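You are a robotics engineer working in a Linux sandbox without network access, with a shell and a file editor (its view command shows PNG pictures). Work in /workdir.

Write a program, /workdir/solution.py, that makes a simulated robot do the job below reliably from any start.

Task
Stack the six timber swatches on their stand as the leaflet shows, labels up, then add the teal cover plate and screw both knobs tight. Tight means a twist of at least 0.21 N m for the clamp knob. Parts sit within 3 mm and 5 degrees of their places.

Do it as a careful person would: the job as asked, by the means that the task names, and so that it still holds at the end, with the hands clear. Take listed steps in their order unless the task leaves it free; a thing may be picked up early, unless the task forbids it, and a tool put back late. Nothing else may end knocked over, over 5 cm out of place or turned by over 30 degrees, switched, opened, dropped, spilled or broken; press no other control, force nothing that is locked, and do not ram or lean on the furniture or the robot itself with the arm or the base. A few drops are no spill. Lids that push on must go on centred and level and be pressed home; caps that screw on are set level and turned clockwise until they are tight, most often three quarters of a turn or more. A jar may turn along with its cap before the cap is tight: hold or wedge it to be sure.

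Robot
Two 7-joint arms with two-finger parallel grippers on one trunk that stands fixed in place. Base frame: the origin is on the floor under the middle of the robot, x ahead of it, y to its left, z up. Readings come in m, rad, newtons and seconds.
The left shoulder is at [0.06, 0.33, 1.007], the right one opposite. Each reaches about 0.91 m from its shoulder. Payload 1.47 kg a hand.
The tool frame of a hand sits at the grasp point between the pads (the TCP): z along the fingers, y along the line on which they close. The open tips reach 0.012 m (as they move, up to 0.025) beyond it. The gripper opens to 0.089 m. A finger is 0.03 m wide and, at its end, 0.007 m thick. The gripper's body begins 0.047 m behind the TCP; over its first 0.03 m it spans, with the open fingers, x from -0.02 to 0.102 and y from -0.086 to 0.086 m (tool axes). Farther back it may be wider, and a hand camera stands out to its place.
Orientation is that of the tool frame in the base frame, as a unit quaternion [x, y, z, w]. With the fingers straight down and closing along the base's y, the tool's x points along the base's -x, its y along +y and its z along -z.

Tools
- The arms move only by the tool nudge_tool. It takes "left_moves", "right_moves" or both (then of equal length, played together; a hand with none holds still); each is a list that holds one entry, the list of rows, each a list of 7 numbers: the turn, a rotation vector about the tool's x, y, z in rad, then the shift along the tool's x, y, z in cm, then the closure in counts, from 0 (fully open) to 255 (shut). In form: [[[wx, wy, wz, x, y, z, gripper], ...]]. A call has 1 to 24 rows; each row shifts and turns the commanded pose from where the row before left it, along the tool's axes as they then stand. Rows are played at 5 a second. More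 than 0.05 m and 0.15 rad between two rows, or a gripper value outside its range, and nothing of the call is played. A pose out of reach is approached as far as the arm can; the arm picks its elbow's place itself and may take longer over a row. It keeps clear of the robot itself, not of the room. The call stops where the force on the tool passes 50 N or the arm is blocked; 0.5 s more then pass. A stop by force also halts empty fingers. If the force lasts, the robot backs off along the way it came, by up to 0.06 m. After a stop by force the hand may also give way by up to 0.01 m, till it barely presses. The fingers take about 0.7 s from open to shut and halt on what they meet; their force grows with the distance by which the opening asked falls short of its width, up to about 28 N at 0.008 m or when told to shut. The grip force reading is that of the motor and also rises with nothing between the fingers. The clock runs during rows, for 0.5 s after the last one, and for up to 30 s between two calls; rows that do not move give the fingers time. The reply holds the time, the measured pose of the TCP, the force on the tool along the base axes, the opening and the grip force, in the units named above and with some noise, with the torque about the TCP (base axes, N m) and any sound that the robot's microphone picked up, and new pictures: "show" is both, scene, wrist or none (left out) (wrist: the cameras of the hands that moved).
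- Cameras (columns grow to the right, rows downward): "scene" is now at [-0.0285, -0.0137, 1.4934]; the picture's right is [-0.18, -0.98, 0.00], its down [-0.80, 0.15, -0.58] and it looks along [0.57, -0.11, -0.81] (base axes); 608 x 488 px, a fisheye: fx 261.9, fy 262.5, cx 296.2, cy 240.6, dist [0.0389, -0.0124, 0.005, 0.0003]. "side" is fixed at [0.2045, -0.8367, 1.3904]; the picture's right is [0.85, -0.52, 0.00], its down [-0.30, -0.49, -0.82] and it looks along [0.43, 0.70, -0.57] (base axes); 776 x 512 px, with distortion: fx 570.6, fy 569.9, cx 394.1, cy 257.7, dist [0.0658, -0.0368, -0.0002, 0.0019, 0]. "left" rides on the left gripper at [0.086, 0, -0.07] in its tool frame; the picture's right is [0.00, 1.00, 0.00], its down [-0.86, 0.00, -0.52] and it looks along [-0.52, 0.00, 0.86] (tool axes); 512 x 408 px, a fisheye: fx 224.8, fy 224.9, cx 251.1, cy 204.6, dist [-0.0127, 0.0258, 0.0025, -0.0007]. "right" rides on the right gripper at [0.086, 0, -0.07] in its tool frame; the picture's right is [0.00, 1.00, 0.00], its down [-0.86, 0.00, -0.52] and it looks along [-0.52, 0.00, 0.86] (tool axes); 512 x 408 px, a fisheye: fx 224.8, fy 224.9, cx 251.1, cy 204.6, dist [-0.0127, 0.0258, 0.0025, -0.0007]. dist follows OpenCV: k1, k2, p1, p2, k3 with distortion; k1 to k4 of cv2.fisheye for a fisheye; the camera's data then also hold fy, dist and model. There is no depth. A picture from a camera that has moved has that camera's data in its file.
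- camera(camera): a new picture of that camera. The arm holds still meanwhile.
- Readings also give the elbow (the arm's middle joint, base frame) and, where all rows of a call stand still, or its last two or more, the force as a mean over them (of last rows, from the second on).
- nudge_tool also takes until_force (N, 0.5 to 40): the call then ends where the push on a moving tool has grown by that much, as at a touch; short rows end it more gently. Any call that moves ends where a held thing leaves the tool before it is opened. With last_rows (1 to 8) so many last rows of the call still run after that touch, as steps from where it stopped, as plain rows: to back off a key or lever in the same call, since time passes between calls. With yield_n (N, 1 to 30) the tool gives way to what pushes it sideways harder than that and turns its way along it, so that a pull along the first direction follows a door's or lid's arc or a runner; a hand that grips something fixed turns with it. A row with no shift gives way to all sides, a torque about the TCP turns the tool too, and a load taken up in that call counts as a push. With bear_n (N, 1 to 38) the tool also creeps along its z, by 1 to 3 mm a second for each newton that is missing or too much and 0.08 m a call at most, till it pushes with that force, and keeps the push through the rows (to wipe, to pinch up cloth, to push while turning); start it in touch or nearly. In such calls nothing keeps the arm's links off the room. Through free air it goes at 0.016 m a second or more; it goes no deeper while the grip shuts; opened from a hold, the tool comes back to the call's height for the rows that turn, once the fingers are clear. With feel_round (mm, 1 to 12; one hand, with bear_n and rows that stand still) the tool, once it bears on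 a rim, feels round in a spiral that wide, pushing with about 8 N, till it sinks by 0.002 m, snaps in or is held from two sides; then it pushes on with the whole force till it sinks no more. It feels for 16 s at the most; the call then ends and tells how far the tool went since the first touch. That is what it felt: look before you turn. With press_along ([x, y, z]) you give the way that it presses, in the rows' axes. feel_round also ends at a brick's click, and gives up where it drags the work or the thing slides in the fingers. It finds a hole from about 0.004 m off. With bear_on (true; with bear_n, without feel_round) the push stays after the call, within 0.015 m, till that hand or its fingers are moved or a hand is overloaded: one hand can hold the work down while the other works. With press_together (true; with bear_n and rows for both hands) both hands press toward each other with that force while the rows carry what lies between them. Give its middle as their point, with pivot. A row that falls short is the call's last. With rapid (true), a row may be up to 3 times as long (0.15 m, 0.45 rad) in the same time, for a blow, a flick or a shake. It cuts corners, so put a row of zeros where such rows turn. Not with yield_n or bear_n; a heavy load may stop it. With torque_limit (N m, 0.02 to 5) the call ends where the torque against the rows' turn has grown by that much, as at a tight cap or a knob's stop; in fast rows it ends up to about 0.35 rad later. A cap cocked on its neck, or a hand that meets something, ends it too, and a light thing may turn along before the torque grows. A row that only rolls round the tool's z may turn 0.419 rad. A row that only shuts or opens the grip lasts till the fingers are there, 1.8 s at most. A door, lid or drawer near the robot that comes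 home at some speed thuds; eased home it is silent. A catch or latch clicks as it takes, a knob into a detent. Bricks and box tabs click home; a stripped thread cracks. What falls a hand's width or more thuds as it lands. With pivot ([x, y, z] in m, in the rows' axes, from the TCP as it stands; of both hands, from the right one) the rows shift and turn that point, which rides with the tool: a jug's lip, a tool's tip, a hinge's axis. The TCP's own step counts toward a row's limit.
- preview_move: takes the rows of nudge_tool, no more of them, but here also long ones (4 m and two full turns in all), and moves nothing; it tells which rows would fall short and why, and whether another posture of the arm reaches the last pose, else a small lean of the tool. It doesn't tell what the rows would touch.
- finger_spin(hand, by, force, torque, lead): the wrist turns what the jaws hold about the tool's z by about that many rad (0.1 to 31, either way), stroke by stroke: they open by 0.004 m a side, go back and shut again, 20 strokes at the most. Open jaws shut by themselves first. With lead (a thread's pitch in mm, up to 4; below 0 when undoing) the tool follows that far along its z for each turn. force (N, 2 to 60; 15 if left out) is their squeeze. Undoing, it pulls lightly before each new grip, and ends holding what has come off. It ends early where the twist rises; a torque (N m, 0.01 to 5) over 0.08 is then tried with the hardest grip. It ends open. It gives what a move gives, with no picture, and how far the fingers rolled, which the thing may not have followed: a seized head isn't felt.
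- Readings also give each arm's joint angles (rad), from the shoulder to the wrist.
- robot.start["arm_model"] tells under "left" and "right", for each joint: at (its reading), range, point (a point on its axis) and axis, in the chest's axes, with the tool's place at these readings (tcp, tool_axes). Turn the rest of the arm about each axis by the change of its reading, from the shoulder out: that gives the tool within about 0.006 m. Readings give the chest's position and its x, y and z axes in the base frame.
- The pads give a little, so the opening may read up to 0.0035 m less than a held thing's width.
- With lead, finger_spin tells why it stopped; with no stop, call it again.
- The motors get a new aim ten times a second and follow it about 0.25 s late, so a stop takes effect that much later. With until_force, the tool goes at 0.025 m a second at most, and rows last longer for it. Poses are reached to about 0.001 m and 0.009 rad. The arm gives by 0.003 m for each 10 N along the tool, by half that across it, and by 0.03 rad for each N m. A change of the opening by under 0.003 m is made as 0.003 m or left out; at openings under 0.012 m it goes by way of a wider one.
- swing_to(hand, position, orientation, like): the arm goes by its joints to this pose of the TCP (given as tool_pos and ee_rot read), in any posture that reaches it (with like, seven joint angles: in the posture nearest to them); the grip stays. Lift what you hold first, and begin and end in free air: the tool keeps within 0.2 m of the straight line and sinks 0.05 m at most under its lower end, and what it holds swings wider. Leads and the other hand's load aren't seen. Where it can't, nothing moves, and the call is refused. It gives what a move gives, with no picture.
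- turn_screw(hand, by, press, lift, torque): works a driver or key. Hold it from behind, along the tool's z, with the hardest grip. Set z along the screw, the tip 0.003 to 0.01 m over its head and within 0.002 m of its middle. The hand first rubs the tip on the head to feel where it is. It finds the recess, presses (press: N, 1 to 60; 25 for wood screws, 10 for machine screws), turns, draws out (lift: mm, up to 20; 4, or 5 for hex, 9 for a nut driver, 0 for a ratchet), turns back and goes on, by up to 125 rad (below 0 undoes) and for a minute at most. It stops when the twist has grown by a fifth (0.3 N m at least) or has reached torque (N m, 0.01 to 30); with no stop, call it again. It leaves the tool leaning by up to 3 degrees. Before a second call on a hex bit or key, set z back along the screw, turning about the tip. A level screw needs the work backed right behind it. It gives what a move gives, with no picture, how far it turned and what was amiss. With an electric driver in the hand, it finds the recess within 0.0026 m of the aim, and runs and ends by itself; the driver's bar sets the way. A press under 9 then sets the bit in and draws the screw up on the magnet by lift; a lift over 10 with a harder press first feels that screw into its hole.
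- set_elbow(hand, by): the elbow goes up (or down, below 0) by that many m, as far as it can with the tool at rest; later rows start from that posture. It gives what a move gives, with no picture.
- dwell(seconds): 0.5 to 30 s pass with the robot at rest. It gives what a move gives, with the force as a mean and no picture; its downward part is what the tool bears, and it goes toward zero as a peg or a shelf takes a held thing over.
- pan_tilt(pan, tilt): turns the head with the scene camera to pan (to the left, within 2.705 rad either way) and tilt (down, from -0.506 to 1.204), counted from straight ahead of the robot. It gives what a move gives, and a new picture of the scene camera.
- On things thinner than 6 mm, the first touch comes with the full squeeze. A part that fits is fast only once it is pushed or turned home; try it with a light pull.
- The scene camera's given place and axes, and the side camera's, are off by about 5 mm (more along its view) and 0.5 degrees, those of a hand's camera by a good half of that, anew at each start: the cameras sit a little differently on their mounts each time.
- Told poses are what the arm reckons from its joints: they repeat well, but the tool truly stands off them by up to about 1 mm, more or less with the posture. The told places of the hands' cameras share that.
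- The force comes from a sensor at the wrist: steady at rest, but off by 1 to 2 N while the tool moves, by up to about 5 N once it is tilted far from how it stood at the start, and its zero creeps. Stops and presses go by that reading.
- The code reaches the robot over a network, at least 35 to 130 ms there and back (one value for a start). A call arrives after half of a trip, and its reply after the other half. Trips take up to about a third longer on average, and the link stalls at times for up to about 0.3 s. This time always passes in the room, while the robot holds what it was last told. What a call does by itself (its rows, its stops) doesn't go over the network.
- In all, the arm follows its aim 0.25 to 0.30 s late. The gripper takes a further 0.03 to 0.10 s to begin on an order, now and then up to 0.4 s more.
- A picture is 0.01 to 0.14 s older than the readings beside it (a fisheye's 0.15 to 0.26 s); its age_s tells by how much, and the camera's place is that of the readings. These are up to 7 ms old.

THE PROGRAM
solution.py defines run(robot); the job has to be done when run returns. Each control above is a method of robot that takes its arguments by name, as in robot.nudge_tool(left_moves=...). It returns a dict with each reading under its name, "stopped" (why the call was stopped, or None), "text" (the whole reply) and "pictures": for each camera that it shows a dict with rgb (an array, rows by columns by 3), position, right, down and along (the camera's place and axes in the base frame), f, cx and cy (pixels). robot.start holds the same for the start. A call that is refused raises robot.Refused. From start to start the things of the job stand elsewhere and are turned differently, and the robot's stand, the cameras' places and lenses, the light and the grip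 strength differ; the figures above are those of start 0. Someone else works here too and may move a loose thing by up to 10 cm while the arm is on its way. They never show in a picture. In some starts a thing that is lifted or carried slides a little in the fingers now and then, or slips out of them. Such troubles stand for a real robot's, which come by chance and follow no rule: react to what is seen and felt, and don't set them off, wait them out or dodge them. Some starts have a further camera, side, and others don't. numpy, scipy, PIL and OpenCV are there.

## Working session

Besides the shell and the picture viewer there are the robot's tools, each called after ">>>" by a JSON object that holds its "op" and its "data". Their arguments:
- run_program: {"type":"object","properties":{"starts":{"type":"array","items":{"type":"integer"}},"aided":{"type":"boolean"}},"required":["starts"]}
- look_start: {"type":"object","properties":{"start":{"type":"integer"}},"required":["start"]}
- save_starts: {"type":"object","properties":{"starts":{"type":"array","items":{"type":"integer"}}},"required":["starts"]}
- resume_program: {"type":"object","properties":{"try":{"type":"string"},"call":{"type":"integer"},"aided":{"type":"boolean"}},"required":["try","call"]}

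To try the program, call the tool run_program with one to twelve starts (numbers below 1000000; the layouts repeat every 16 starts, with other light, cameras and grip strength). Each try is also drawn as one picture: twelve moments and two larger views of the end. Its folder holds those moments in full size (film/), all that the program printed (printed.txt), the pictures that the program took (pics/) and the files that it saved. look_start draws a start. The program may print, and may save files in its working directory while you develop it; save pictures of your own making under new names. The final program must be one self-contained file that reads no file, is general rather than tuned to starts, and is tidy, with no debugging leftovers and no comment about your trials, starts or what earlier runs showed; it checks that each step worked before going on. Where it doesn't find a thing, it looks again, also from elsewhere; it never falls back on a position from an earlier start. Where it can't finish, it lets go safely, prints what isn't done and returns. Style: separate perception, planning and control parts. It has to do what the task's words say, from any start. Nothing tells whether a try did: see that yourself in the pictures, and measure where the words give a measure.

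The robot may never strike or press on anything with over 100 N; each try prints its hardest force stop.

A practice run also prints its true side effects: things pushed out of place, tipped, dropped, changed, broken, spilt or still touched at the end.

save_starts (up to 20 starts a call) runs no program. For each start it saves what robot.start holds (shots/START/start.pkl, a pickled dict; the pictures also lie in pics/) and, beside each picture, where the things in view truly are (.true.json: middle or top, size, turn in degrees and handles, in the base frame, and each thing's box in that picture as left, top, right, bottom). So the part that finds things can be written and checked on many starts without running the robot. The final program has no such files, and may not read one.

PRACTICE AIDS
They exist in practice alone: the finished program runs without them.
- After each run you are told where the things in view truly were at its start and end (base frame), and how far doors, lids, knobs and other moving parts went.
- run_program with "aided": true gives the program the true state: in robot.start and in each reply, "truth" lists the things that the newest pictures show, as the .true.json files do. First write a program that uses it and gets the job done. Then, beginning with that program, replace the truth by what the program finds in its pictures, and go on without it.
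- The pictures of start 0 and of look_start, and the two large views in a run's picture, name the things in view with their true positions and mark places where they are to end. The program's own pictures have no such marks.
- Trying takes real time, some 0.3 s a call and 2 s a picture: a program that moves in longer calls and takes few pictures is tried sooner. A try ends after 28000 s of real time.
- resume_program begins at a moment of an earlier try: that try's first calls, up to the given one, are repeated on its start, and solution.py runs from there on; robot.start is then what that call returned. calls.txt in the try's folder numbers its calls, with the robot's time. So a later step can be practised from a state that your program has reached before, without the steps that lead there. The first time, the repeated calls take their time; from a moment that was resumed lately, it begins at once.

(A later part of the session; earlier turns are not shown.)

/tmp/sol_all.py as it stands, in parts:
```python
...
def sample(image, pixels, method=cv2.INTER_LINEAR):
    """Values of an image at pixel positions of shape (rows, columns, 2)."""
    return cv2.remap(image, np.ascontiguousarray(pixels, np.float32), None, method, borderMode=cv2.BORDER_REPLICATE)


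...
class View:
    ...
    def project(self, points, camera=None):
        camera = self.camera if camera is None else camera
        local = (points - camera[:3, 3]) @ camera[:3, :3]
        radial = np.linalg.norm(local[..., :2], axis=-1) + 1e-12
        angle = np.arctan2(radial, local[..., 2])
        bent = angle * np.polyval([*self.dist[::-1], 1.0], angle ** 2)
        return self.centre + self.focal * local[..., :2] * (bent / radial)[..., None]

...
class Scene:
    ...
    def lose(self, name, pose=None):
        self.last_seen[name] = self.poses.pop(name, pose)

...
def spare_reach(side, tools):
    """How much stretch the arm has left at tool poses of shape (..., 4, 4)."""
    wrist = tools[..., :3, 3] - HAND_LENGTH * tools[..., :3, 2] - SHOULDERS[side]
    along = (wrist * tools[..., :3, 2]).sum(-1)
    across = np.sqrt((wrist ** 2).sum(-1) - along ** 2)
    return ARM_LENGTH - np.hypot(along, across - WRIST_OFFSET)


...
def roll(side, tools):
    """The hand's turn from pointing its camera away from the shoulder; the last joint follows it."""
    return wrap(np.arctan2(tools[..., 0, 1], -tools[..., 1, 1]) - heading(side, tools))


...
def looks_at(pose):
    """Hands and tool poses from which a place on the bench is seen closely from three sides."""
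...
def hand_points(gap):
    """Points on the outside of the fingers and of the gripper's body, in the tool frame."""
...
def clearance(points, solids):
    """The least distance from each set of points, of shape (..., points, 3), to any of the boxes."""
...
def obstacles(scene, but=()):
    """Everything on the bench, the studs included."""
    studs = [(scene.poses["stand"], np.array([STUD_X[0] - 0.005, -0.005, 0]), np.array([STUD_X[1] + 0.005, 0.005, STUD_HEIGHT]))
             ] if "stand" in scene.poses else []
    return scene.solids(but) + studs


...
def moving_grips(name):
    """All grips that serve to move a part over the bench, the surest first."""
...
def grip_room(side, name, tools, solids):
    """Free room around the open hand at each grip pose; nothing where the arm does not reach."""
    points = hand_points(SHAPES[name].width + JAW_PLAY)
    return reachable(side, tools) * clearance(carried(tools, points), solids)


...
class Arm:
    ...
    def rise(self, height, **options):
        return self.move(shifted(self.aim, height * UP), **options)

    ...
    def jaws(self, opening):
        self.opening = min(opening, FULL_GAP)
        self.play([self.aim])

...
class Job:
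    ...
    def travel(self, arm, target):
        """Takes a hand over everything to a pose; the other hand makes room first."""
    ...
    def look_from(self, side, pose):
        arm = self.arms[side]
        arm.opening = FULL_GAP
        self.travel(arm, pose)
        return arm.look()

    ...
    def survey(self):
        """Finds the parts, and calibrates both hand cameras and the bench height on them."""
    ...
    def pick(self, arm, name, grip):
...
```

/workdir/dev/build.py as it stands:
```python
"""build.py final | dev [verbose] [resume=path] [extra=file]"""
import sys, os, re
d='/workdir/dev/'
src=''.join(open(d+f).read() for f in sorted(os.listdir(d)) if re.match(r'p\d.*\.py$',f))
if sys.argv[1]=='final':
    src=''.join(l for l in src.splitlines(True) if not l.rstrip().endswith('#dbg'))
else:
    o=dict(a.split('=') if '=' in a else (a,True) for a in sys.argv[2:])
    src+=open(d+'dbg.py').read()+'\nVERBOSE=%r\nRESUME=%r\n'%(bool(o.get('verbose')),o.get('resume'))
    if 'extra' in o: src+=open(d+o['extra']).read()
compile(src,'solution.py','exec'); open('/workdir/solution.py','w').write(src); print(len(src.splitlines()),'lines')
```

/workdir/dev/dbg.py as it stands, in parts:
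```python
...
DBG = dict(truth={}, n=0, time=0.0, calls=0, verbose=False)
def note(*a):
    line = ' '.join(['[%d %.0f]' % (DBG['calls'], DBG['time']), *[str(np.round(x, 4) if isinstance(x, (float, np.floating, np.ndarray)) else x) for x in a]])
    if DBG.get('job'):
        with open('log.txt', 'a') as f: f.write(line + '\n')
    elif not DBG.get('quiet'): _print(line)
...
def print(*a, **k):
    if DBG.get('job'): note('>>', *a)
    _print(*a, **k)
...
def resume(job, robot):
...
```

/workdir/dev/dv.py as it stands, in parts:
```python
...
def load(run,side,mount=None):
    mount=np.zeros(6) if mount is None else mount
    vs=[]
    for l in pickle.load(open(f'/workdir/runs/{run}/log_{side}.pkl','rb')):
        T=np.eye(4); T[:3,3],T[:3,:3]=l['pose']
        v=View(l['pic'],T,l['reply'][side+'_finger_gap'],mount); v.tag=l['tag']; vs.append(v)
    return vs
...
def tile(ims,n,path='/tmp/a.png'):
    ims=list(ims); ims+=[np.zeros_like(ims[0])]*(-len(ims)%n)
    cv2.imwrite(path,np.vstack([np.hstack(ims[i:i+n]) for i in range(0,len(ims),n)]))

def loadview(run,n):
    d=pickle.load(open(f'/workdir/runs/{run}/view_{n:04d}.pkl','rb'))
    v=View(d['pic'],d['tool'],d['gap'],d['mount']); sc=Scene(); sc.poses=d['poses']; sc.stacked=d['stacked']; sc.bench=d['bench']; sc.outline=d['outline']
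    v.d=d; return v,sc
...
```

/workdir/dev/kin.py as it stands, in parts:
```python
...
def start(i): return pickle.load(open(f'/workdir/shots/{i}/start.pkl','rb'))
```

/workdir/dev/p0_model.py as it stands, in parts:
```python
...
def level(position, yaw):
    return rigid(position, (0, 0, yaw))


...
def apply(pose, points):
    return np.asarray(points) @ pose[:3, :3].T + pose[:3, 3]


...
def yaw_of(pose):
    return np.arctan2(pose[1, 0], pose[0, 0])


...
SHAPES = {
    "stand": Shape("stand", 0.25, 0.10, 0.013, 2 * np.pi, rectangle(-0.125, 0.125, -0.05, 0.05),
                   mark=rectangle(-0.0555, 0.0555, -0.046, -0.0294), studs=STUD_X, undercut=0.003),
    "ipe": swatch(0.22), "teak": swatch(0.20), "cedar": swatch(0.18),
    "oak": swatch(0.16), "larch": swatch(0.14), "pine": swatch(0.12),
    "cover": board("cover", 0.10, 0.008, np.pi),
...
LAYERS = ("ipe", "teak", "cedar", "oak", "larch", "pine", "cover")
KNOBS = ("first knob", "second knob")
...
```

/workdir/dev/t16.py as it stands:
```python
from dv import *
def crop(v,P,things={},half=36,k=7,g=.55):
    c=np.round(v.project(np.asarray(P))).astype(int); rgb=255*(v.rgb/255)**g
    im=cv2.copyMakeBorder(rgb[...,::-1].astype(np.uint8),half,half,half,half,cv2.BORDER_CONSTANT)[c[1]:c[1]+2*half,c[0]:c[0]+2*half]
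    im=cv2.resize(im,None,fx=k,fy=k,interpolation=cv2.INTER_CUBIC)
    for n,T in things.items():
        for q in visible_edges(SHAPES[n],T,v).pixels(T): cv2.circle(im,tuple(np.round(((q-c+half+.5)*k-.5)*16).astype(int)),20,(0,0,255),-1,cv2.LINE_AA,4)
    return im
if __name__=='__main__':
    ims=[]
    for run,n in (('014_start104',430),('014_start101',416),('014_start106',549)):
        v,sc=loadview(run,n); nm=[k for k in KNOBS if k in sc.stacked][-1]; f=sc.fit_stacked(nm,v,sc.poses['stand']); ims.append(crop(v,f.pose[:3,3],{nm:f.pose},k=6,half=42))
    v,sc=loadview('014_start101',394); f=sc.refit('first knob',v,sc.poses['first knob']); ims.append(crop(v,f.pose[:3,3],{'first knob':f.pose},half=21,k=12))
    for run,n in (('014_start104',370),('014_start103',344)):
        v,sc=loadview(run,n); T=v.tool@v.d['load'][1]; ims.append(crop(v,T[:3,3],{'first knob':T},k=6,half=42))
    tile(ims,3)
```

```bash
cd /workdir; grep -E "touch|bear|dragged|RESULT" runs/015_start0/log.txt | cut -c1-230
```

```text
[25 62] touch cover 0 -1.7165 [0.0, 0.0, 0.5]
[26 63] bear None [-1.1, -0.7, 3.6] d(0.2 -0.1 -0.0|0 0 0)
[27 65]     r [ 0.6022 -0.04    0.7722] d(1.4 0.3 -0.4|2 4 0) F [1.0, -0.1, 2.9] [0.05, 0.02, 0.0] g 0.0 {'bear_n': 3, 'press_along': [-0.0020119718323943457, -0.005995916057174806, 0.999980000279996]} 
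[27 65] dragged None [-18.6  -0.3   0.4] [1.0, -0.1, 2.9]
[30 69] RESULT cover 3 [-18.5619   0.1535  -0.0866] [-0.     -0.      0.0019]
[35 76] touch cover 0 -1.6856 [-0.2, -0.1, 0.7]
[36 78] bear None [-1.7, -0.3, 6.1] d(0.4 0.0 -0.1|2 4 -2)
[37 79]     r [ 0.6036 -0.0207  0.7723] d(0.9 1.5 0.2|0 0 2) F [-0.8, -1.8, 5.5] [-0.01, -0.08, -0.02] g 0.0 {'bear_n': 6, 'press_along': [0.003991916169760435, 0.002015957664889244, 0.9999900002099953]} 
[37 79] dragged None [ 0.9 18.5 -0.2] [-0.8, -1.8, 5.5]
[40 83] RESULT cover 6 [ 1.908  18.7166 -0.1162] [ 0.     -0.      0.0014]
[47 93] touch pine 0 -0.62 [0.0, -0.1, 0.7]
[48 95] bear None [-1.0, -0.2, 6.0] d(0.3 -0.0 -0.0|0 4 -2)
[49 96]     r [ 0.6756 -0.3137  0.7762] d(1.1 -0.3 -0.2|2 0 2) F [1.8, -0.1, 3.9] [0.0, 0.03, 0.0] g 0.0 {'bear_n': 5, 'press_along': [-0.001997994006017982, 0.002001993994018073, 0.9999960000120002]} 
[49 96] dragged None [-18.9   0.3   0.2] [1.8, -0.1, 3.9]
[52 100] RESULT pine 5 [-18.4763  -0.0567  -0.1301] [ 0.     -0.     -0.0006]
[59 110] touch ipe 0 -0.2413 [0.1, 0.0, 0.3]
[60 111] bear None [-2.5, 0.3, 5.1] d(0.5 -0.4 0.1|-2 2 -2)
[61 112]     r [ 0.6974 -0.402   0.7764] d(1.4 -0.5 0.1|-0 4 2) F [2.1, -0.3, 3.6] [0.01, 0.01, -0.01] g 0.0 {'bear_n': 5, 'press_along': [0.002017961658728483, -0.005993886116163504, 0.999980000379993]} 
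[61 112] dragged None [-18.6   0.5  -0.1] [2.1, -0.3, 3.6]
[64 116] RESULT ipe 5 [-18.2902   0.2501   0.1343] [-0.      0.0001  0.0001]
[71 126] touch first knob 0 -0.059 [0.1, 0.3, 0.6]
[72 128] bear None [-1.2, -0.2, 4.1] d(-0.3 0.0 0.0|0 0 0)
[73 129]     r [ 0.6078 -0.1567  0.7814] d(0.6 -0.2 0.2|-0 4 -0) F [1.4, 0.2, 3.6] [-0.01, -0.07, 0.01] g 0.0 {'bear_n': 3, 'press_along': [0.005999922001013988, 0.003999948000676611, 0.9999740003379958]} 
[73 129] dragged None [-19.4   0.2  -0.2] [1.4, 0.2, 3.6]
[76 133] RESULT first knob 3 [-18.2343   0.0397   0.2184] [ 0.     -0.     -0.0594]
```

```bash
cd /workdir/dev; cat > x7.py <<'E'

def drop(job, name, target, rng, height, spread, tag):
    sc = job.scene
    options = [(s, g) for g in moving_grips(name) for s in ('right', 'left') if grip_room(s, name, sc.poses[name] @ g, obstacles(sc, (name,))) > .002]
    for _ in range(400):
        side, grip = options[rng.integers(min(len(options), 4))]
        spot = level((*(target[:2] + rng.uniform(-spread, spread, 2)), height + SHAPES[name].height), yaw_of(sc.poses[name]) + rng.uniform(-1.2, 1.2))
        if spare_reach(side, spot @ grip) > .012 and abs(roll(side, spot @ grip)) < 2.3 and spot[0, 3] > .58 and clearance(apply(spot @ grip, hand_points(.07)), obstacles(sc, (name,))) > .003: break
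    else: note('no spot', name); return
    arm = job.arms[side]
    job.pick(arm, name, grip); job.travel(arm, spot @ grip)
    arm.jaws(SHAPES[name].width + .02); job.load = None; sc.lose(name, spot); arm.rise(.04)
    ns = []
    for side, pose in looks_at(spot):
        job.look_from(side, pose); ns.append(DBG['calls'])
    pickle.dump(dict(name=name, views=ns, last=spot, tag=tag), open('drop_%04d.pkl' % ns[0], 'wb'))
    t = [t for t in DBG['truth'].get('all', []) if t['name'].startswith('clamp' if name in KNOBS else name)]
    note('DROP', name, tag, [(x['centre'], x['tilt']) for x in t])

def run(robot):
    job = resume(Job(robot), robot); sc = job.scene
    job.survey()
    rng = np.random.default_rng(int(abs(robot.start['right_joint angles'][0]) * 1e4) + int(robot.start['pictures']['scene']['rgb'].sum()))
    P = dict(sc.poses); S = P['stand']; b = sc.bench
    rights = sorted((n for n in LAYERS[:6]), key=lambda n: P[n][1, 3])
    jobs = [(rights[0], P[rights[1]][:3, 3], b + rng.uniform(.03, .08), .035, 'on swatch'),
            ('first knob', apply(P[rights[-1]], (-.03, .025, 0)) if rng.random() < 0 else apply(S, (rng.uniform(.04, .1), -.05, 0)), b + rng.uniform(.05, .11), .008, 'plate edge')]
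    k = rng.integers(3)
    if k == 0: jobs.append(('cover', P['second knob'][:3, 3], b + rng.uniform(.03, .1), .02, 'on knob'))
    elif k == 1: jobs += [('cover', apply(S, (-.07, -.06, 0)), b + .11, .015, 'plate edge')]
    else: jobs += [('second knob', apply(P['cover'], (0, .025, 0)), b + .1, .006, 'cover edge')]
    jobs.append((rights[3 + rng.integers(3)], apply(S, (-.06, 0, 0)), b + .115, .02, 'studs'))
    for name, target, height, spread, tag in jobs:
        try: drop(job, name, np.asarray(target), rng, height, spread, tag)
        except Exception as e: note('ERR', name, repr(e)); job.load = None
E
python build.py dev extra=x7.py
```

```text
1597 lines
```

>>> {"op": "run_program", "data": {"starts": [0,1,2,3,4,5,6,8,9,10], "aided": true}}

```text
start 0: the program ran to its end; ended at 131 s after 67 calls; force stops 0; side effects: none; picture: runs/016_start0/film.png
truly, at the start (base frame, m): swatch stand middle [0.74, -0.137, 0.793], turned -88.0 degrees; ipe swatch middle [0.718, -0.402, 0.746], turned 5.0 degrees; teak swatch middle [0.738, 0.084, 0.746], turned -5.0 degrees; cedar swatch middle [0.716, -0.503, 0.746], turned -16.0 degrees; oak swatch middle [0.678, 0.28, 0.746], turned 19.0 degrees; larch swatch middle [0.773, 0.178, 0.746], turned -6.0 degrees; pine swatch middle [0.698, -0.314, 0.746], turned -2.0 degrees; cover plate middle [0.622, -0.04, 0.744], turned -91.0 degrees; clamp knob middle [0.629, -0.156, 0.748], turned -95.0 degrees; clamp knob middle [0.6, -0.235, 0.748], turned -107.0 degrees
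truly, at the end (base frame, m):

start 1: the program ran to its end; ended at 157 s after 86 calls; force stops 0; side effects: none; picture: runs/016_start1/film.png
truly, at the start (base frame, m): swatch stand middle [0.734, -0.115, 0.793], turned -88.0 degrees; ipe swatch middle [0.761, -0.411, 0.746], turned 1.0 degrees; teak swatch middle [0.647, 0.1, 0.746], turned 2.0 degrees; cedar swatch middle [0.74, -0.507, 0.746], turned -6.0 degrees; oak swatch middle [0.658, 0.287, 0.746], turned -8.0 degrees; larch swatch middle [0.777, 0.181, 0.746], turned -3.0 degrees; pine swatch middle [0.642, -0.305, 0.746], turned 4.0 degrees; cover plate middle [0.583, -0.053, 0.744], turned -86.0 degrees; clamp knob middle [0.619, -0.139, 0.748], turned -99.0 degrees; clamp knob middle [0.64, -0.211, 0.748], turned -65.0 degrees
truly, at the end (base frame, m): swatch stand middle [0.734, -0.115, 0.793], turned -88.0 degrees; ipe swatch middle [0.761, -0.411, 0.746], turned 1.0 degrees; teak swatch middle [0.683, -0.074, 0.806], turned 61.0 degrees; cedar swatch middle [0.671, -0.522, 0.746], turned -7.0 degrees; oak swatch middle [0.658, 0.287, 0.746], turned -8.0 degrees; larch swatch middle [0.777, 0.181, 0.746], turned -3.0 degrees; pine swatch middle [0.642, -0.305, 0.746], turned 4.0 degrees; cover plate middle [0.669, -0.043, 0.755], turned -46.0 degrees; clamp knob middle [0.612, -0.177, 0.754], turned 90.0 degrees; clamp knob middle [0.64, -0.211, 0.748], turned -65.0 degrees; swatch stack leaflet middle [0.967, -0.126, 0.873], turned -90.0 degrees

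start 2: the program crashed; ended at 46 s after 19 calls; force stops 0; side effects: none; picture: runs/016_start2/film.png
truly, at the start (base frame, m): swatch stand middle [0.776, -0.113, 0.793], turned -75.0 degrees; ipe swatch middle [0.753, -0.405, 0.746], turned -2.0 degrees; teak swatch middle [0.666, 0.093, 0.746], turned 5.0 degrees; cedar swatch middle [0.649, -0.518, 0.746], turned 6.0 degrees; oak swatch middle [0.752, 0.295, 0.746], turned -26.0 degrees; larch swatch middle [0.741, 0.183, 0.746], turned 7.0 degrees; pine swatch middle [0.678, -0.313, 0.746], turned 7.0 degrees; cover plate middle [0.581, -0.054, 0.744], turned -91.0 degrees; clamp knob middle [0.647, -0.153, 0.748], turned -78.0 degrees; clamp knob middle [0.61, -0.235, 0.748], turned -92.0 degrees
truly, at the end (base frame, m): swatch stand middle [0.776, -0.113, 0.793], turned -75.0 degrees; ipe swatch middle [0.753, -0.405, 0.746], turned -2.0 degrees; teak swatch middle [0.666, 0.093, 0.746], turned 5.0 degrees; cedar swatch middle [0.649, -0.518, 0.746], turned 6.0 degrees; oak swatch middle [0.752, 0.295, 0.746], turned -26.0 degrees; larch swatch middle [0.741, 0.183, 0.746], turned 7.0 degrees; pine swatch middle [0.678, -0.313, 0.746], turned 7.0 degrees; cover plate middle [0.581, -0.054, 0.744], turned -91.0 degrees; clamp knob middle [0.647, -0.153, 0.748], turned -78.0 degrees; clamp knob middle [0.61, -0.235, 0.748], turned -92.0 degrees; swatch stack leaflet middle [0.979, -0.11, 0.873], turned -90.0 degrees
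Traceback (most recent call last):
  File "solution.py", line 1587, in run
    rights = sorted((n for n in LAYERS[:6]), key=lambda n: P[n][1, 3])
  File "solution.py", line 1587, in <lambda>
    rights = sorted((n for n in LAYERS[:6]), key=lambda n: P[n][1, 3])
                                                           ~^^^
KeyError: 'oak'

start 3: the program crashed; ended at 46 s after 19 calls; force stops 0; side effects: none; picture: runs/016_start3/film.png
truly, at the start (base frame, m): swatch stand middle [0.751, -0.092, 0.793], turned -92.0 degrees; ipe swatch middle [0.753, -0.4, 0.746], turned -1.0 degrees; teak swatch middle [0.718, 0.084, 0.746], turned -2.0 degrees; cedar swatch middle [0.742, -0.528, 0.746], turned 1.0 degrees; oak swatch middle [0.635, 0.283, 0.746], turned 23.0 degrees; larch swatch middle [0.73, 0.18, 0.746], turned -7.0 degrees; pine swatch middle [0.73, -0.29, 0.746], turned 29.0 degrees; cover plate middle [0.611, -0.016, 0.744], turned -78.0 degrees; clamp knob middle [0.652, -0.162, 0.748], turned -58.0 degrees; clamp knob middle [0.549, -0.114, 0.748], turned -99.0 degrees
truly, at the end (base frame, m): swatch stand middle [0.751, -0.092, 0.793], turned -92.0 degrees; ipe swatch middle [0.753, -0.4, 0.746], turned -1.0 degrees; teak swatch middle [0.718, 0.084, 0.746], turned -2.0 degrees; cedar swatch middle [0.742, -0.528, 0.746], turned 1.0 degrees; oak swatch middle [0.635, 0.283, 0.746], turned 23.0 degrees; larch swatch middle [0.73, 0.18, 0.746], turned -7.0 degrees; pine swatch middle [0.73, -0.29, 0.746], turned 29.0 degrees; cover plate middle [0.611, -0.016, 0.744], turned -78.0 degrees; clamp knob middle [0.652, -0.162, 0.748], turned -58.0 degrees; clamp knob middle [0.549, -0.114, 0.748], turned -99.0 degrees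; swatch stack leaflet middle [0.973, -0.041, 0.873], turned -91.0 degrees
Traceback (most recent call last):
  File "solution.py", line 1587, in run
    rights = sorted((n for n in LAYERS[:6]), key=lambda n: P[n][1, 3])
  File "solution.py", line 1587, in <lambda>
    rights = sorted((n for n in LAYERS[:6]), key=lambda n: P[n][1, 3])
                                                           ~^^^
KeyError: 'oak'

start 4: the program crashed; ended at 45 s after 19 calls; force stops 0; side effects: none; picture: runs/016_start4/film.png
truly, at the start (base frame, m): swatch stand middle [0.772, -0.126, 0.793], turned -110.0 degrees; ipe swatch middle [0.768, -0.408, 0.746], turned 1.0 degrees; teak swatch middle [0.71, 0.081, 0.746], turned 11.0 degrees; cedar swatch middle [0.713, -0.526, 0.746], turned -17.0 degrees; oak swatch middle [0.698, 0.296, 0.746], turned 8.0 degrees; larch swatch middle [0.68, 0.197, 0.746], turned 6.0 degrees; pine swatch middle [0.661, -0.31, 0.746], turned -9.0 degrees; cover plate middle [0.631, -0.048, 0.744], turned -95.0 degrees; clamp knob middle [0.63, -0.148, 0.748], turned -86.0 degrees; clamp knob middle [0.642, -0.221, 0.748], turned -118.0 degrees
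truly, at the end (base frame, m): swatch stand middle [0.772, -0.126, 0.793], turned -110.0 degrees; ipe swatch middle [0.768, -0.408, 0.746], turned 1.0 degrees; teak swatch middle [0.71, 0.081, 0.746], turned 11.0 degrees; cedar swatch middle [0.713, -0.526, 0.746], turned -17.0 degrees; oak swatch middle [0.698, 0.296, 0.746], turned 8.0 degrees; larch swatch middle [0.68, 0.197, 0.746], turned 6.0 degrees; pine swatch middle [0.661, -0.31, 0.746], turned -9.0 degrees; cover plate middle [0.631, -0.048, 0.744], turned -95.0 degrees; clamp knob middle [0.63, -0.148, 0.748], turned -86.0 degrees; clamp knob middle [0.642, -0.221, 0.748], turned -118.0 degrees; swatch stack leaflet middle [0.979, -0.11, 0.873], turned -90.0 degrees
Traceback (most recent call last):
  File "solution.py", line 1587, in run
    rights = sorted((n for n in LAYERS[:6]), key=lambda n: P[n][1, 3])
  File "solution.py", line 1587, in <lambda>
    rights = sorted((n for n in LAYERS[:6]), key=lambda n: P[n][1, 3])
                                                           ~^^^
KeyError: 'cedar'

start 5: the program ran to its end; ended at 113 s after 62 calls; force stops 0; side effects: none; picture: runs/016_start5/film.png
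truly, at the start (base frame, m): swatch stand middle [0.785, -0.134, 0.793], turned -104.0 degrees; ipe swatch middle [0.689, -0.385, 0.746], turned 2.0 degrees; teak swatch middle [0.716, 0.069, 0.746], turned 9.0 degrees; cedar swatch middle [0.724, -0.468, 0.746], turned -1.0 degrees; oak swatch middle [0.654, 0.279, 0.746], turned 11.0 degrees; larch swatch middle [0.749, 0.165, 0.746], turned 11.0 degrees; pine swatch middle [0.733, -0.31, 0.746], turned 1.0 degrees; cover plate middle [0.602, -0.057, 0.744], turned -94.0 degrees; clamp knob middle [0.672, -0.15, 0.748], turned -91.0 degrees; clamp knob middle [0.653, -0.212, 0.748], turned -112.0 degrees
truly, at the end (base frame, m): swatch stand middle [0.785, -0.134, 0.793], turned -104.0 degrees; ipe swatch middle [0.689, -0.385, 0.746], turned 2.0 degrees; teak swatch middle [0.716, 0.069, 0.746], turned 9.0 degrees; cedar swatch middle [0.723, -0.468, 0.746], turned -1.0 degrees; oak swatch middle [0.654, 0.279, 0.746], turned 11.0 degrees; larch swatch middle [0.749, 0.165, 0.746], turned 11.0 degrees; pine swatch middle [0.733, -0.31, 0.746], turned 1.0 degrees; cover plate middle [0.656, -0.175, 0.755], turned -93.0 degrees; clamp knob middle [0.606, -0.129, 0.748], turned -43.0 degrees; clamp knob middle [0.657, -0.213, 0.75], turned -104.0 degrees; swatch stack leaflet middle [0.975, -0.089, 0.873], turned -90.0 degrees

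start 6: the program ran to its end; ended at 132 s after 66 calls; force stops 0; side effects: none; picture: runs/016_start6/film.png
truly, at the start (base frame, m): swatch stand middle [0.765, -0.106, 0.793], turned -81.0 degrees; ipe swatch middle [0.712, -0.395, 0.746], turned 5.0 degrees; teak swatch middle [0.652, 0.094, 0.746], turned 2.0 degrees; cedar swatch middle [0.747, -0.519, 0.746], turned 12.0 degrees; oak swatch middle [0.728, 0.28, 0.746], turned 12.0 degrees; larch swatch middle [0.654, 0.183, 0.746], turned -3.0 degrees; pine swatch middle [0.661, -0.302, 0.746], turned 9.0 degrees; cover plate middle [0.62, -0.013, 0.744], turned -82.0 degrees; clamp knob middle [0.604, -0.161, 0.748], turned -102.0 degrees; clamp knob middle [0.651, -0.228, 0.748], turned -97.0 degrees
truly, at the end (base frame, m): swatch stand middle [0.765, -0.106, 0.793], turned -81.0 degrees; ipe swatch middle [0.712, -0.395, 0.746], turned 5.0 degrees; teak swatch middle [0.652, 0.094, 0.746], turned 2.0 degrees; cedar swatch middle [0.757, -0.573, 0.746], turned 10.0 degrees; oak swatch middle [0.728, 0.28, 0.746], turned 12.0 degrees; larch swatch middle [0.654, 0.183, 0.746], turned -3.0 degrees; pine swatch middle [0.661, -0.302, 0.746], turned 9.0 degrees; cover plate middle [0.676, -0.043, 0.751], turned -68.0 degrees; clamp knob middle [0.709, -0.187, 0.754], turned -66.0 degrees; clamp knob middle [0.651, -0.228, 0.748], turned -97.0 degrees; swatch stack leaflet middle [0.964, -0.041, 0.873], turned -92.0 degrees

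start 8: the program ran to its end; ended at 187 s after 96 calls; force stops 0; side effects: none; picture: runs/016_start8/film.png
truly, at the start (base frame, m): swatch stand middle [0.733, -0.104, 0.793], turned -90.0 degrees; ipe swatch middle [0.72, -0.383, 0.746], turned -1.0 degrees; teak swatch middle [0.67, 0.096, 0.746], turned -7.0 degrees; cedar swatch middle [0.633, -0.494, 0.746], turned -3.0 degrees; oak swatch middle [0.783, 0.277, 0.746], turned 8.0 degrees; larch swatch middle [0.729, 0.175, 0.746], turned -2.0 degrees; pine swatch middle [0.644, -0.295, 0.746], turned -1.0 degrees; cover plate middle [0.605, -0.045, 0.744], turned -83.0 degrees; clamp knob middle [0.604, -0.137, 0.748], turned -118.0 degrees; clamp knob middle [0.565, -0.201, 0.748], turned -99.0 degrees
truly, at the end (base frame, m): swatch stand middle [0.733, -0.105, 0.793], turned -90.0 degrees; ipe swatch middle [0.72, -0.383, 0.746], turned -1.0 degrees; teak swatch middle [0.67, 0.096, 0.746], turned -7.0 degrees; cedar swatch middle [0.633, -0.494, 0.746], turned -3.0 degrees; oak swatch middle [0.72, -0.046, 0.778], turned 11.0 degrees; larch swatch middle [0.729, 0.175, 0.746], turned -2.0 degrees; pine swatch middle [0.644, -0.295, 0.746], turned -1.0 degrees; cover plate middle [0.645, -0.012, 0.744], turned -97.0 degrees; clamp knob middle [0.607, -0.145, 0.748], turned -78.0 degrees; clamp knob middle [0.565, -0.201, 0.748], turned -99.0 degrees; swatch stack leaflet middle [0.957, -0.083, 0.873], turned -89.0 degrees

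start 9: the program crashed; ended at 46 s after 19 calls; force stops 0; side effects: none; picture: runs/016_start9/film.png
truly, at the start (base frame, m): swatch stand middle [0.748, -0.13, 0.793], turned -82.0 degrees; ipe swatch middle [0.723, -0.397, 0.746], turned -5.0 degrees; teak swatch middle [0.67, 0.093, 0.746], turned 8.0 degrees; cedar swatch middle [0.682, -0.508, 0.746], turned 17.0 degrees; oak swatch middle [0.769, 0.288, 0.746], turned 33.0 degrees; larch swatch middle [0.738, 0.18, 0.746], turned 0.0 degrees; pine swatch middle [0.739, -0.311, 0.746], turned -1.0 degrees; cover plate middle [0.59, -0.053, 0.744], turned -88.0 degrees; clamp knob middle [0.59, -0.16, 0.748], turned -112.0 degrees; clamp knob middle [0.622, -0.228, 0.748], turned -78.0 degrees
truly, at the end (base frame, m): swatch stand middle [0.748, -0.13, 0.793], turned -82.0 degrees; ipe swatch middle [0.723, -0.397, 0.746], turned -5.0 degrees; teak swatch middle [0.67, 0.093, 0.746], turned 8.0 degrees; cedar swatch middle [0.682, -0.508, 0.746], turned 17.0 degrees; oak swatch middle [0.769, 0.288, 0.746], turned 33.0 degrees; larch swatch middle [0.738, 0.18, 0.746], turned 0.0 degrees; pine swatch middle [0.739, -0.311, 0.746], turned -1.0 degrees; cover plate middle [0.59, -0.053, 0.744], turned -88.0 degrees; clamp knob middle [0.59, -0.16, 0.748], turned -112.0 degrees; clamp knob middle [0.622, -0.228, 0.748], turned -78.0 degrees; swatch stack leaflet middle [0.971, -0.186, 0.873], turned -92.0 degrees
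Traceback (most recent call last):
  File "solution.py", line 1587, in run
    rights = sorted((n for n in LAYERS[:6]), key=lambda n: P[n][1, 3])
  File "solution.py", line 1587, in <lambda>
    rights = sorted((n for n in LAYERS[:6]), key=lambda n: P[n][1, 3])
                                                           ~^^^
KeyError: 'cedar'

start 10: the program ran to its end; ended at 181 s after 95 calls; force stops 0; side effects: none; picture: runs/016_start10/film.png
truly, at the start (base frame, m): swatch stand middle [0.735, -0.116, 0.793], turned -93.0 degrees; ipe swatch middle [0.675, -0.4, 0.746], turned -6.0 degrees; teak swatch middle [0.696, 0.076, 0.746], turned 4.0 degrees; cedar swatch middle [0.816, -0.518, 0.746], turned -16.0 degrees; oak swatch middle [0.698, 0.282, 0.746], turned -30.0 degrees; larch swatch middle [0.688, 0.158, 0.746], turned -2.0 degrees; pine swatch middle [0.641, -0.307, 0.746], turned 5.0 degrees; cover plate middle [0.59, -0.065, 0.744], turned -103.0 degrees; clamp knob middle [0.644, -0.153, 0.748], turned -103.0 degrees; clamp knob middle [0.571, -0.216, 0.748], turned -75.0 degrees
truly, at the end (base frame, m): swatch stand middle [0.735, -0.116, 0.793], turned -93.0 degrees; ipe swatch middle [0.675, -0.4, 0.746], turned -6.0 degrees; teak swatch middle [0.696, 0.076, 0.746], turned 4.0 degrees; cedar swatch middle [0.639, -0.406, 0.758], turned 55.0 degrees; oak swatch middle [0.72, -0.054, 0.778], turned -8.0 degrees; larch swatch middle [0.688, 0.158, 0.746], turned -2.0 degrees; pine swatch middle [0.641, -0.307, 0.746], turned 5.0 degrees; cover plate middle [0.631, -0.048, 0.744], turned -84.0 degrees; clamp knob middle [0.553, -0.335, 0.754], turned -107.0 degrees; clamp knob middle [0.571, -0.216,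 0.748], turned -75.0 degrees; swatch stack leaflet middle [0.969, -0.159, 0.873], turned -91.0 degrees
```

```bash
cd /workdir; grep -hE "DROP|ERR|no spot" runs/016_start{0,1,5,6,8,10}/log.txt | cut -c1-200; cd dev; cat > t17.py <<'E'
from dv import *
def drops(pat='016_*'):
    out=[]
    for f in sorted(glob.glob(f'/workdir/runs/{pat}/drop_*.pkl')):
        d=pickle.load(open(f,'rb')); run=f.split('/')[-2]; d['run']=run
        vs=[loadview(run,n) for n in d['views']]; d['vs']=[v for v,_ in vs]; d['scene']=vs[-1][1]; out.append(d)
    return out
if __name__=='__main__':
    ims=[]
    for d in drops():
        im=d['vs'][0].rgb[20:300,96:416,::-1].astype(np.uint8).copy(); cv2.putText(im,d['run'][4:]+' '+d['name']+' '+d['tag'],(3,14),0,.45,(0,0,255),1); ims.append(im)
    print(len(ims)); tile(ims,5)
E
python t17.py
```

```text
[38 85] DROP cedar on swatch [([0.741, -0.397, 0.758], 0)]
[59 117] DROP first knob plate edge [([0.641, -0.214, 0.748], 180), ([0.6, -0.235, 0.748], 0)]
[67 131] ERR second knob Setback('the fingers missed the second knob')
[67 131] no spot oak
[26 62] ERR cedar Setback('the fingers missed the cedar')
[48 97] DROP first knob plate edge [([0.65, -0.154, 0.754], 90), ([0.64, -0.211, 0.748], 0)]
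[67 126] DROP cover plate edge [([0.667, -0.049, 0.754], 12)]
[86 157] DROP teak studs [([0.683, -0.074, 0.806], 37)]
[31 68] ERR cedar Setback('the cedar slipped out of the fingers')
[51 99] DROP first knob plate edge [([0.606, -0.129, 0.748], 180), ([0.653, -0.212, 0.748], 0)]
[62 114] ERR cover Setback('the cover slipped out of the fingers')
[62 114] no spot larch
[26 62] ERR cedar Setback('the fingers missed the cedar')
[47 98] DROP first knob plate edge [([0.709, -0.187, 0.754], 90), ([0.651, -0.228, 0.748], 0)]
[66 132] DROP cover plate edge [([0.676, -0.043, 0.751], 12)]
[66 132] no spot oak
[30 67] ERR cedar Setback('the cedar slipped out of the fingers')
[51 102] DROP first knob plate edge [([0.607, -0.145, 0.748], 180), ([0.565, -0.201, 0.748], 0)]
[73 143] DROP cover plate edge [([0.656, -0.025, 0.751], 13)]
[96 187] DROP oak studs [([0.72, -0.046, 0.778], 90)]
[40 88] DROP cedar on swatch [([0.639, -0.406, 0.758], 0)]
[61 120] DROP first knob plate edge [([0.553, -0.335, 0.754], 90), ([0.571, -0.216, 0.748], 0)]
[72 138] ERR cover Setback('the cover slipped out of the fingers')
[95 181] DROP oak studs [([0.72, -0.054, 0.778], 90)]
14
```

View /tmp/a.png

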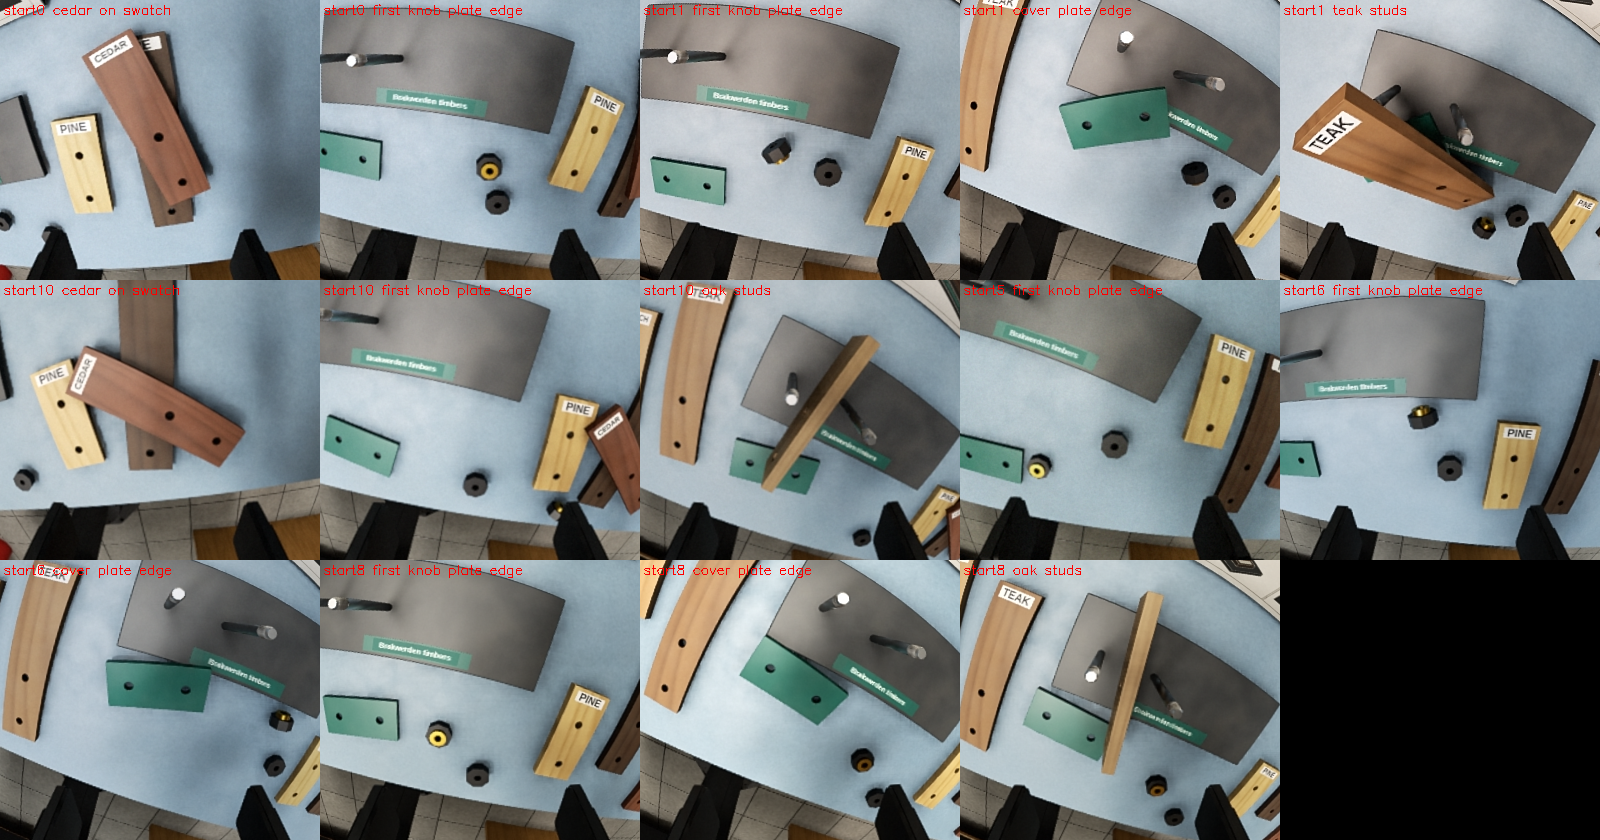

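```bash
cd /workdir; for s in 5 8 10; do grep -B5 -h "SLIPPED" runs/016_start$s/log.txt | cut -c1-170; echo; done; for s in 0 1 6; do grep -B7 -h "missed" runs/016_start$s/log.txt | cut -c1-190; echo; done
```

```text
[26 61]     r [ 0.6991 -0.4681  0.7648] d(-0.8 0.5 -0.7|-2 2 2) F [-0.1, 0.0, 0.3] [0.01, -0.01, 0.0] g 0.0641  
[27 62]     r [ 0.6991 -0.4681  0.7648] d(0.0 -0.8 0.4|-2 2 2) F [-0.3, 0.0, 0.1] [0.01, -0.04, 0.0] g 0.0641  
[28 64]     r [ 0.6991 -0.4681  0.7648] d(0.3 0.0 0.4|-2 2 2) F [-0.3, 0.0, 0.0] [0.0, -0.04, 0.0] g 0.0641  
[29 65] gripped cedar 0.05 [-0.5, -0.1, 0.1] d(0.3 0.0 0.4|-2 2 2)
[30 66]     r [ 0.6991 -0.4681  0.7948] d(-0.3 -0.1 -0.2|-2 4 2) F [-0.2, -0.1, 0.0] [0.02, -0.03, 0.01] g 0.0259  stopped in row 3 (right hand): the held thing left the 
[30 66] SLIPPED cedar 0.0259 [ 0.7235 -0.4684  0.7835] -0.8019
--
[57 108]     r [ 0.6017 -0.0561  0.7653] d(0.6 0.1 0.6|-1 1 -2) F [-0.2, 0.1, 0.0] [0.0, -0.04, 0.03] g 0.0644  
[58 109] gripped cover 0.05 [0.2, 0.0, 0.1] d(0.6 0.1 0.5|0 3 -2)
[59 110]     r [ 0.6017 -0.0561  0.7953] d(0.5 0.3 0.4|0 3 -2) F [-0.3, -0.3, -0.7] [0.05, -0.04, 0.01] g 0.05  
[60 111]     r [ 0.6017 -0.0561  0.804 ] d(0.5 0.6 1.0|-1 1 -2) F [-0.5, -0.2, -0.9] [0.03, -0.08, 0.01] g 0.05  
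[61 113]     r [ 0.6543 -0.1991  0.804 ] d(1.4 -0.7 0.6|-1 1 -1) F [-0.6, -0.4, 0.0] [0.04, -0.08, 0.03] g 0.0  stopped in row 5 (right hand): the held thing left the too
[61 113] SLIPPED cover 0.0 [ 0.6549 -0.2     0.788 ] 85.5419

[25 62]     r [ 0.6283 -0.4946  0.7666] d(-0.1 0.6 -1.7|0 1 -2) F [0.2, -0.2, -0.4] [0.03, 0.01, 0.01] g 0.064  
[26 63]     r [ 0.6283 -0.4946  0.7666] d(-0.2 -0.4 -0.2|0 1 -2) F [-0.1, -0.3, 0.0] [0.05, -0.02, 0.01] g 0.064  
[27 64] gripped cedar 0.05 [0.0, -0.5, 0.3] d(-0.1 -0.5 -0.3|0 1 -2)
[28 66]     r [ 0.6283 -0.4946  0.7966] d(0.6 -0.5 -0.3|0 1 -2) F [-0.2, -0.2, -0.3] [0.04, -0.05, 0.01] g 0.0485  
[29 66]     r [ 0.6283 -0.4946  0.7969] d(-0.8 -0.4 -0.1|0 1 -2) F [-0.1, -0.1, 0.2] [0.01, -0.02, -0.01] g 0.0112  stopped in row 1 (right hand): the held thing left the
[29 66] SLIPPED cedar 0.0112 [ 0.6324 -0.4944  0.7821] -3.1136

[68 132] gripped cover 0.05 [0.1, -0.2, -0.1] d(-0.1 0.1 0.7|3 -1 -1)
[69 134]     r [ 0.59   -0.0662  0.7938] d(-0.3 -0.1 0.6|3 -1 -1) F [-0.2, 0.3, -0.5] [-0.04, -0.03, -0.01] g 0.05  
[70 135]     r [ 0.59   -0.0662  0.8827] d(-0.8 0.2 -0.0|3 -1 -1) F [0.5, 0.2, -0.2] [-0.02, 0.08, 0.0] g 0.05  
[71 137] SOUND thud
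[71 137]     r [ 0.6824 -0.0296  0.8827] d(3.4 -23.8 -0.3|-3 -1 178) F [-0.2, 0.1, 0.6] [-0.01, -0.03, 0.01] g 0.0  stopped in row 5 (right hand): the held thing left the
[71 137] SLIPPED cover 0.0 [ 0.66   -0.0382  0.8678] 109.2177

[59 117] DROP first knob plate edge [([0.641, -0.214, 0.748], 180), ([0.6, -0.235, 0.748], 0)]
[61 123]     r [ 0.5989 -0.2358  0.8837] d(0.4 0.6 -0.1|3 -3 -0) F [-0.3, 0.2, 0.1] [-0.03, -0.05, -0.01] g 0.0888  
[62 124]     r [ 0.5989 -0.2358  0.8467] d(0.0 -0.1 -0.8|4 -1 1) F [0.0, 0.3, 0.2] [-0.05, -0.01, -0.01] g 0.0888  
[63 125] confirm second knob d(2.0 0.3 -0.1|-0 -0 -11) hole:16/1.00 side:33/0.89 T(0.9 -0.2 -0.2)
[64 127]     r [ 0.6009 -0.2352  0.7916] d(0.1 -0.1 0.6|3 -3 1) F [-0.1, 0.0, 0.4] [0.0, -0.03, 0.0] g 0.0428  
[65 129]     r [ 0.6009 -0.2352  0.7666] d(0.1 0.1 -7.7|1 -3 1) F [-0.2, 0.0, 0.2] [0.0, -0.04, 0.0] g 0.0428 {'until_force': 4} stopped in row 6 (right hand): the force on the tool changed 
[67 131]     r [ 0.6009 -0.2351  0.8543] d(0.5 -0.0 -0.8|3 3 -0) F [0.1, 0.1, -0.2] [-0.01, 0.01, 0.0] g 0.0428  
[67 131] ERR second knob Setback('the fingers missed the second knob')

[19 46] calibrated left [ 0.9405  1.9359 -3.9332 -0.0255  1.2253  3.2555] 0.7405 0.1434 16
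[20 55]     r [ 0.7404 -0.5078  0.8835] d(-0.6 -0.2 -0.5|4 -2 -1) F [0.1, -0.2, -0.5] [0.02, 0.02, 0.0] g 0.0887  
[21 56]     r [ 0.7404 -0.5078  0.8445] d(-0.5 0.1 -0.2|4 -2 3) F [0.3, 0.5, -0.4] [-0.07, 0.04, -0.01] g 0.0887  
[22 57] confirm cedar d(0.1 0.5 0.7|0 0 1) hole:32/1.00 holeE:10/1.00 mark:11/1.00 side:72/1.00 T(0.5 -0.2 -0.3)
[23 58]     r [ 0.7405 -0.5072  0.7901] d(-0.5 0.2 0.3|4 -2 4) F [0.2, 0.2, -0.9] [-0.04, 0.01, 0.01] g 0.064  
[24 60]     r [ 0.7405 -0.5072  0.7651] d(0.2 -0.3 -7.6|2 -2 4) F [0.6, 0.0, 0.2] [0.02, 0.05, 0.0] g 0.064 {'until_force': 4} stopped in row 6 (right hand): the force on the tool changed by
[26 62]     r [ 0.7408 -0.507   0.8527] d(-1.8 0.5 1.2|-0 -2 2) F [0.1, 0.1, -1.1] [-0.02, 0.03, -0.01] g 0.064  
[26 62] ERR cedar Setback('the fingers missed the cedar')

[19 46] calibrated left [ 0.1655 -0.9383 -3.009  -0.92   -5.4268  2.4597] 0.7406 0.1422 16
[20 55]     r [ 0.7223 -0.5255  0.8836] d(0.6 -1.1 0.5|4 -2 -1) F [-0.3, 0.0, -0.3] [0.02, -0.03, 0.0] g 0.0888  
[21 56]     r [ 0.7223 -0.5255  0.8446] d(0.1 -0.6 1.2|2 -2 -1) F [0.1, -0.2, 0.2] [0.03, 0.02, -0.01] g 0.0888  
[22 57] confirm cedar d(0.7 0.5 0.5|0 0 -1) hole:32/1.00 holeE:10/1.00 mark:11/1.00 side:72/1.00 T(0.4 -0.6 -0.1)
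[23 58]     r [ 0.7229 -0.5248  0.7901] d(0.8 -1.0 0.8|4 -1 -2) F [0.1, -1.1, 0.1] [0.17, 0.02, -0.02] g 0.064  
[24 60]     r [ 0.7229 -0.5248  0.7651] d(0.8 -0.3 -7.3|2 -2 -2) F [0.2, 0.0, 0.1] [0.02, 0.0, 0.0] g 0.064 {'until_force': 4} stopped in row 6 (right hand): the force on the tool changed by
[26 62]     r [ 0.7236 -0.5243  0.8524] d(-0.4 -0.8 0.0|0 0 0) F [0.3, -0.2, -0.1] [0.04, 0.05, -0.01] g 0.064  
[26 62] ERR cedar Setback('the fingers missed the cedar')
```

```bash
cd /workdir/dev; cat > t18.py <<'E'
from t17 import *
from t16 import crop
D=drops(); ims=[]
for d in D:
    if d['name'] in KNOBS:
        t=[t for v in d['vs'] for t in v.d['truth'] if t['name'].startswith('clamp') and t['tilt']>10][0]
        for v in d['vs']: ims.append(crop(v,t['centre'],half=26,k=5,g=1))
        v=d['vs'][0]; S=d['scene'].poses['stand']
        f=lambda P: sample(cv2.GaussianBlur(v.rgb,(0,0),1.5),v.project(np.array([[P]])))[0,0].round()
        print(d['run'],'plate',f(apply(S,(.09,0,0))),f(apply(S,(0,0,0))),'knob',f(apply(d['scene'].poses['second knob'],(0,.009,0))),'bench',f(apply(S,(.05,-.17,-.013))))
tile(ims,6)
E
python t18.py
```

```text
016_start0 plate [82. 80. 78.] [160. 157. 155.] knob [58. 55. 54.] bench [178. 197. 210.]
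016_start1 plate [88. 82. 76.] [172. 162. 154.] knob [65. 59. 54.] bench [189. 199. 207.]
016_start10 plate [116. 113. 110.] [161. 158. 154.] knob [72. 71. 70.] bench [193. 209. 217.]
016_start5 plate [94. 93. 86.] [143. 142. 134.] knob [72. 70. 64.] bench [76. 87. 90.]
016_start6 plate [112. 113. 112.] [148. 149. 148.] knob [57. 57. 56.] bench [174. 193. 205.]
016_start8 plate [95. 93. 87.] [158. 155. 147.] knob [62. 59. 56.] bench [175. 191. 197.]
```

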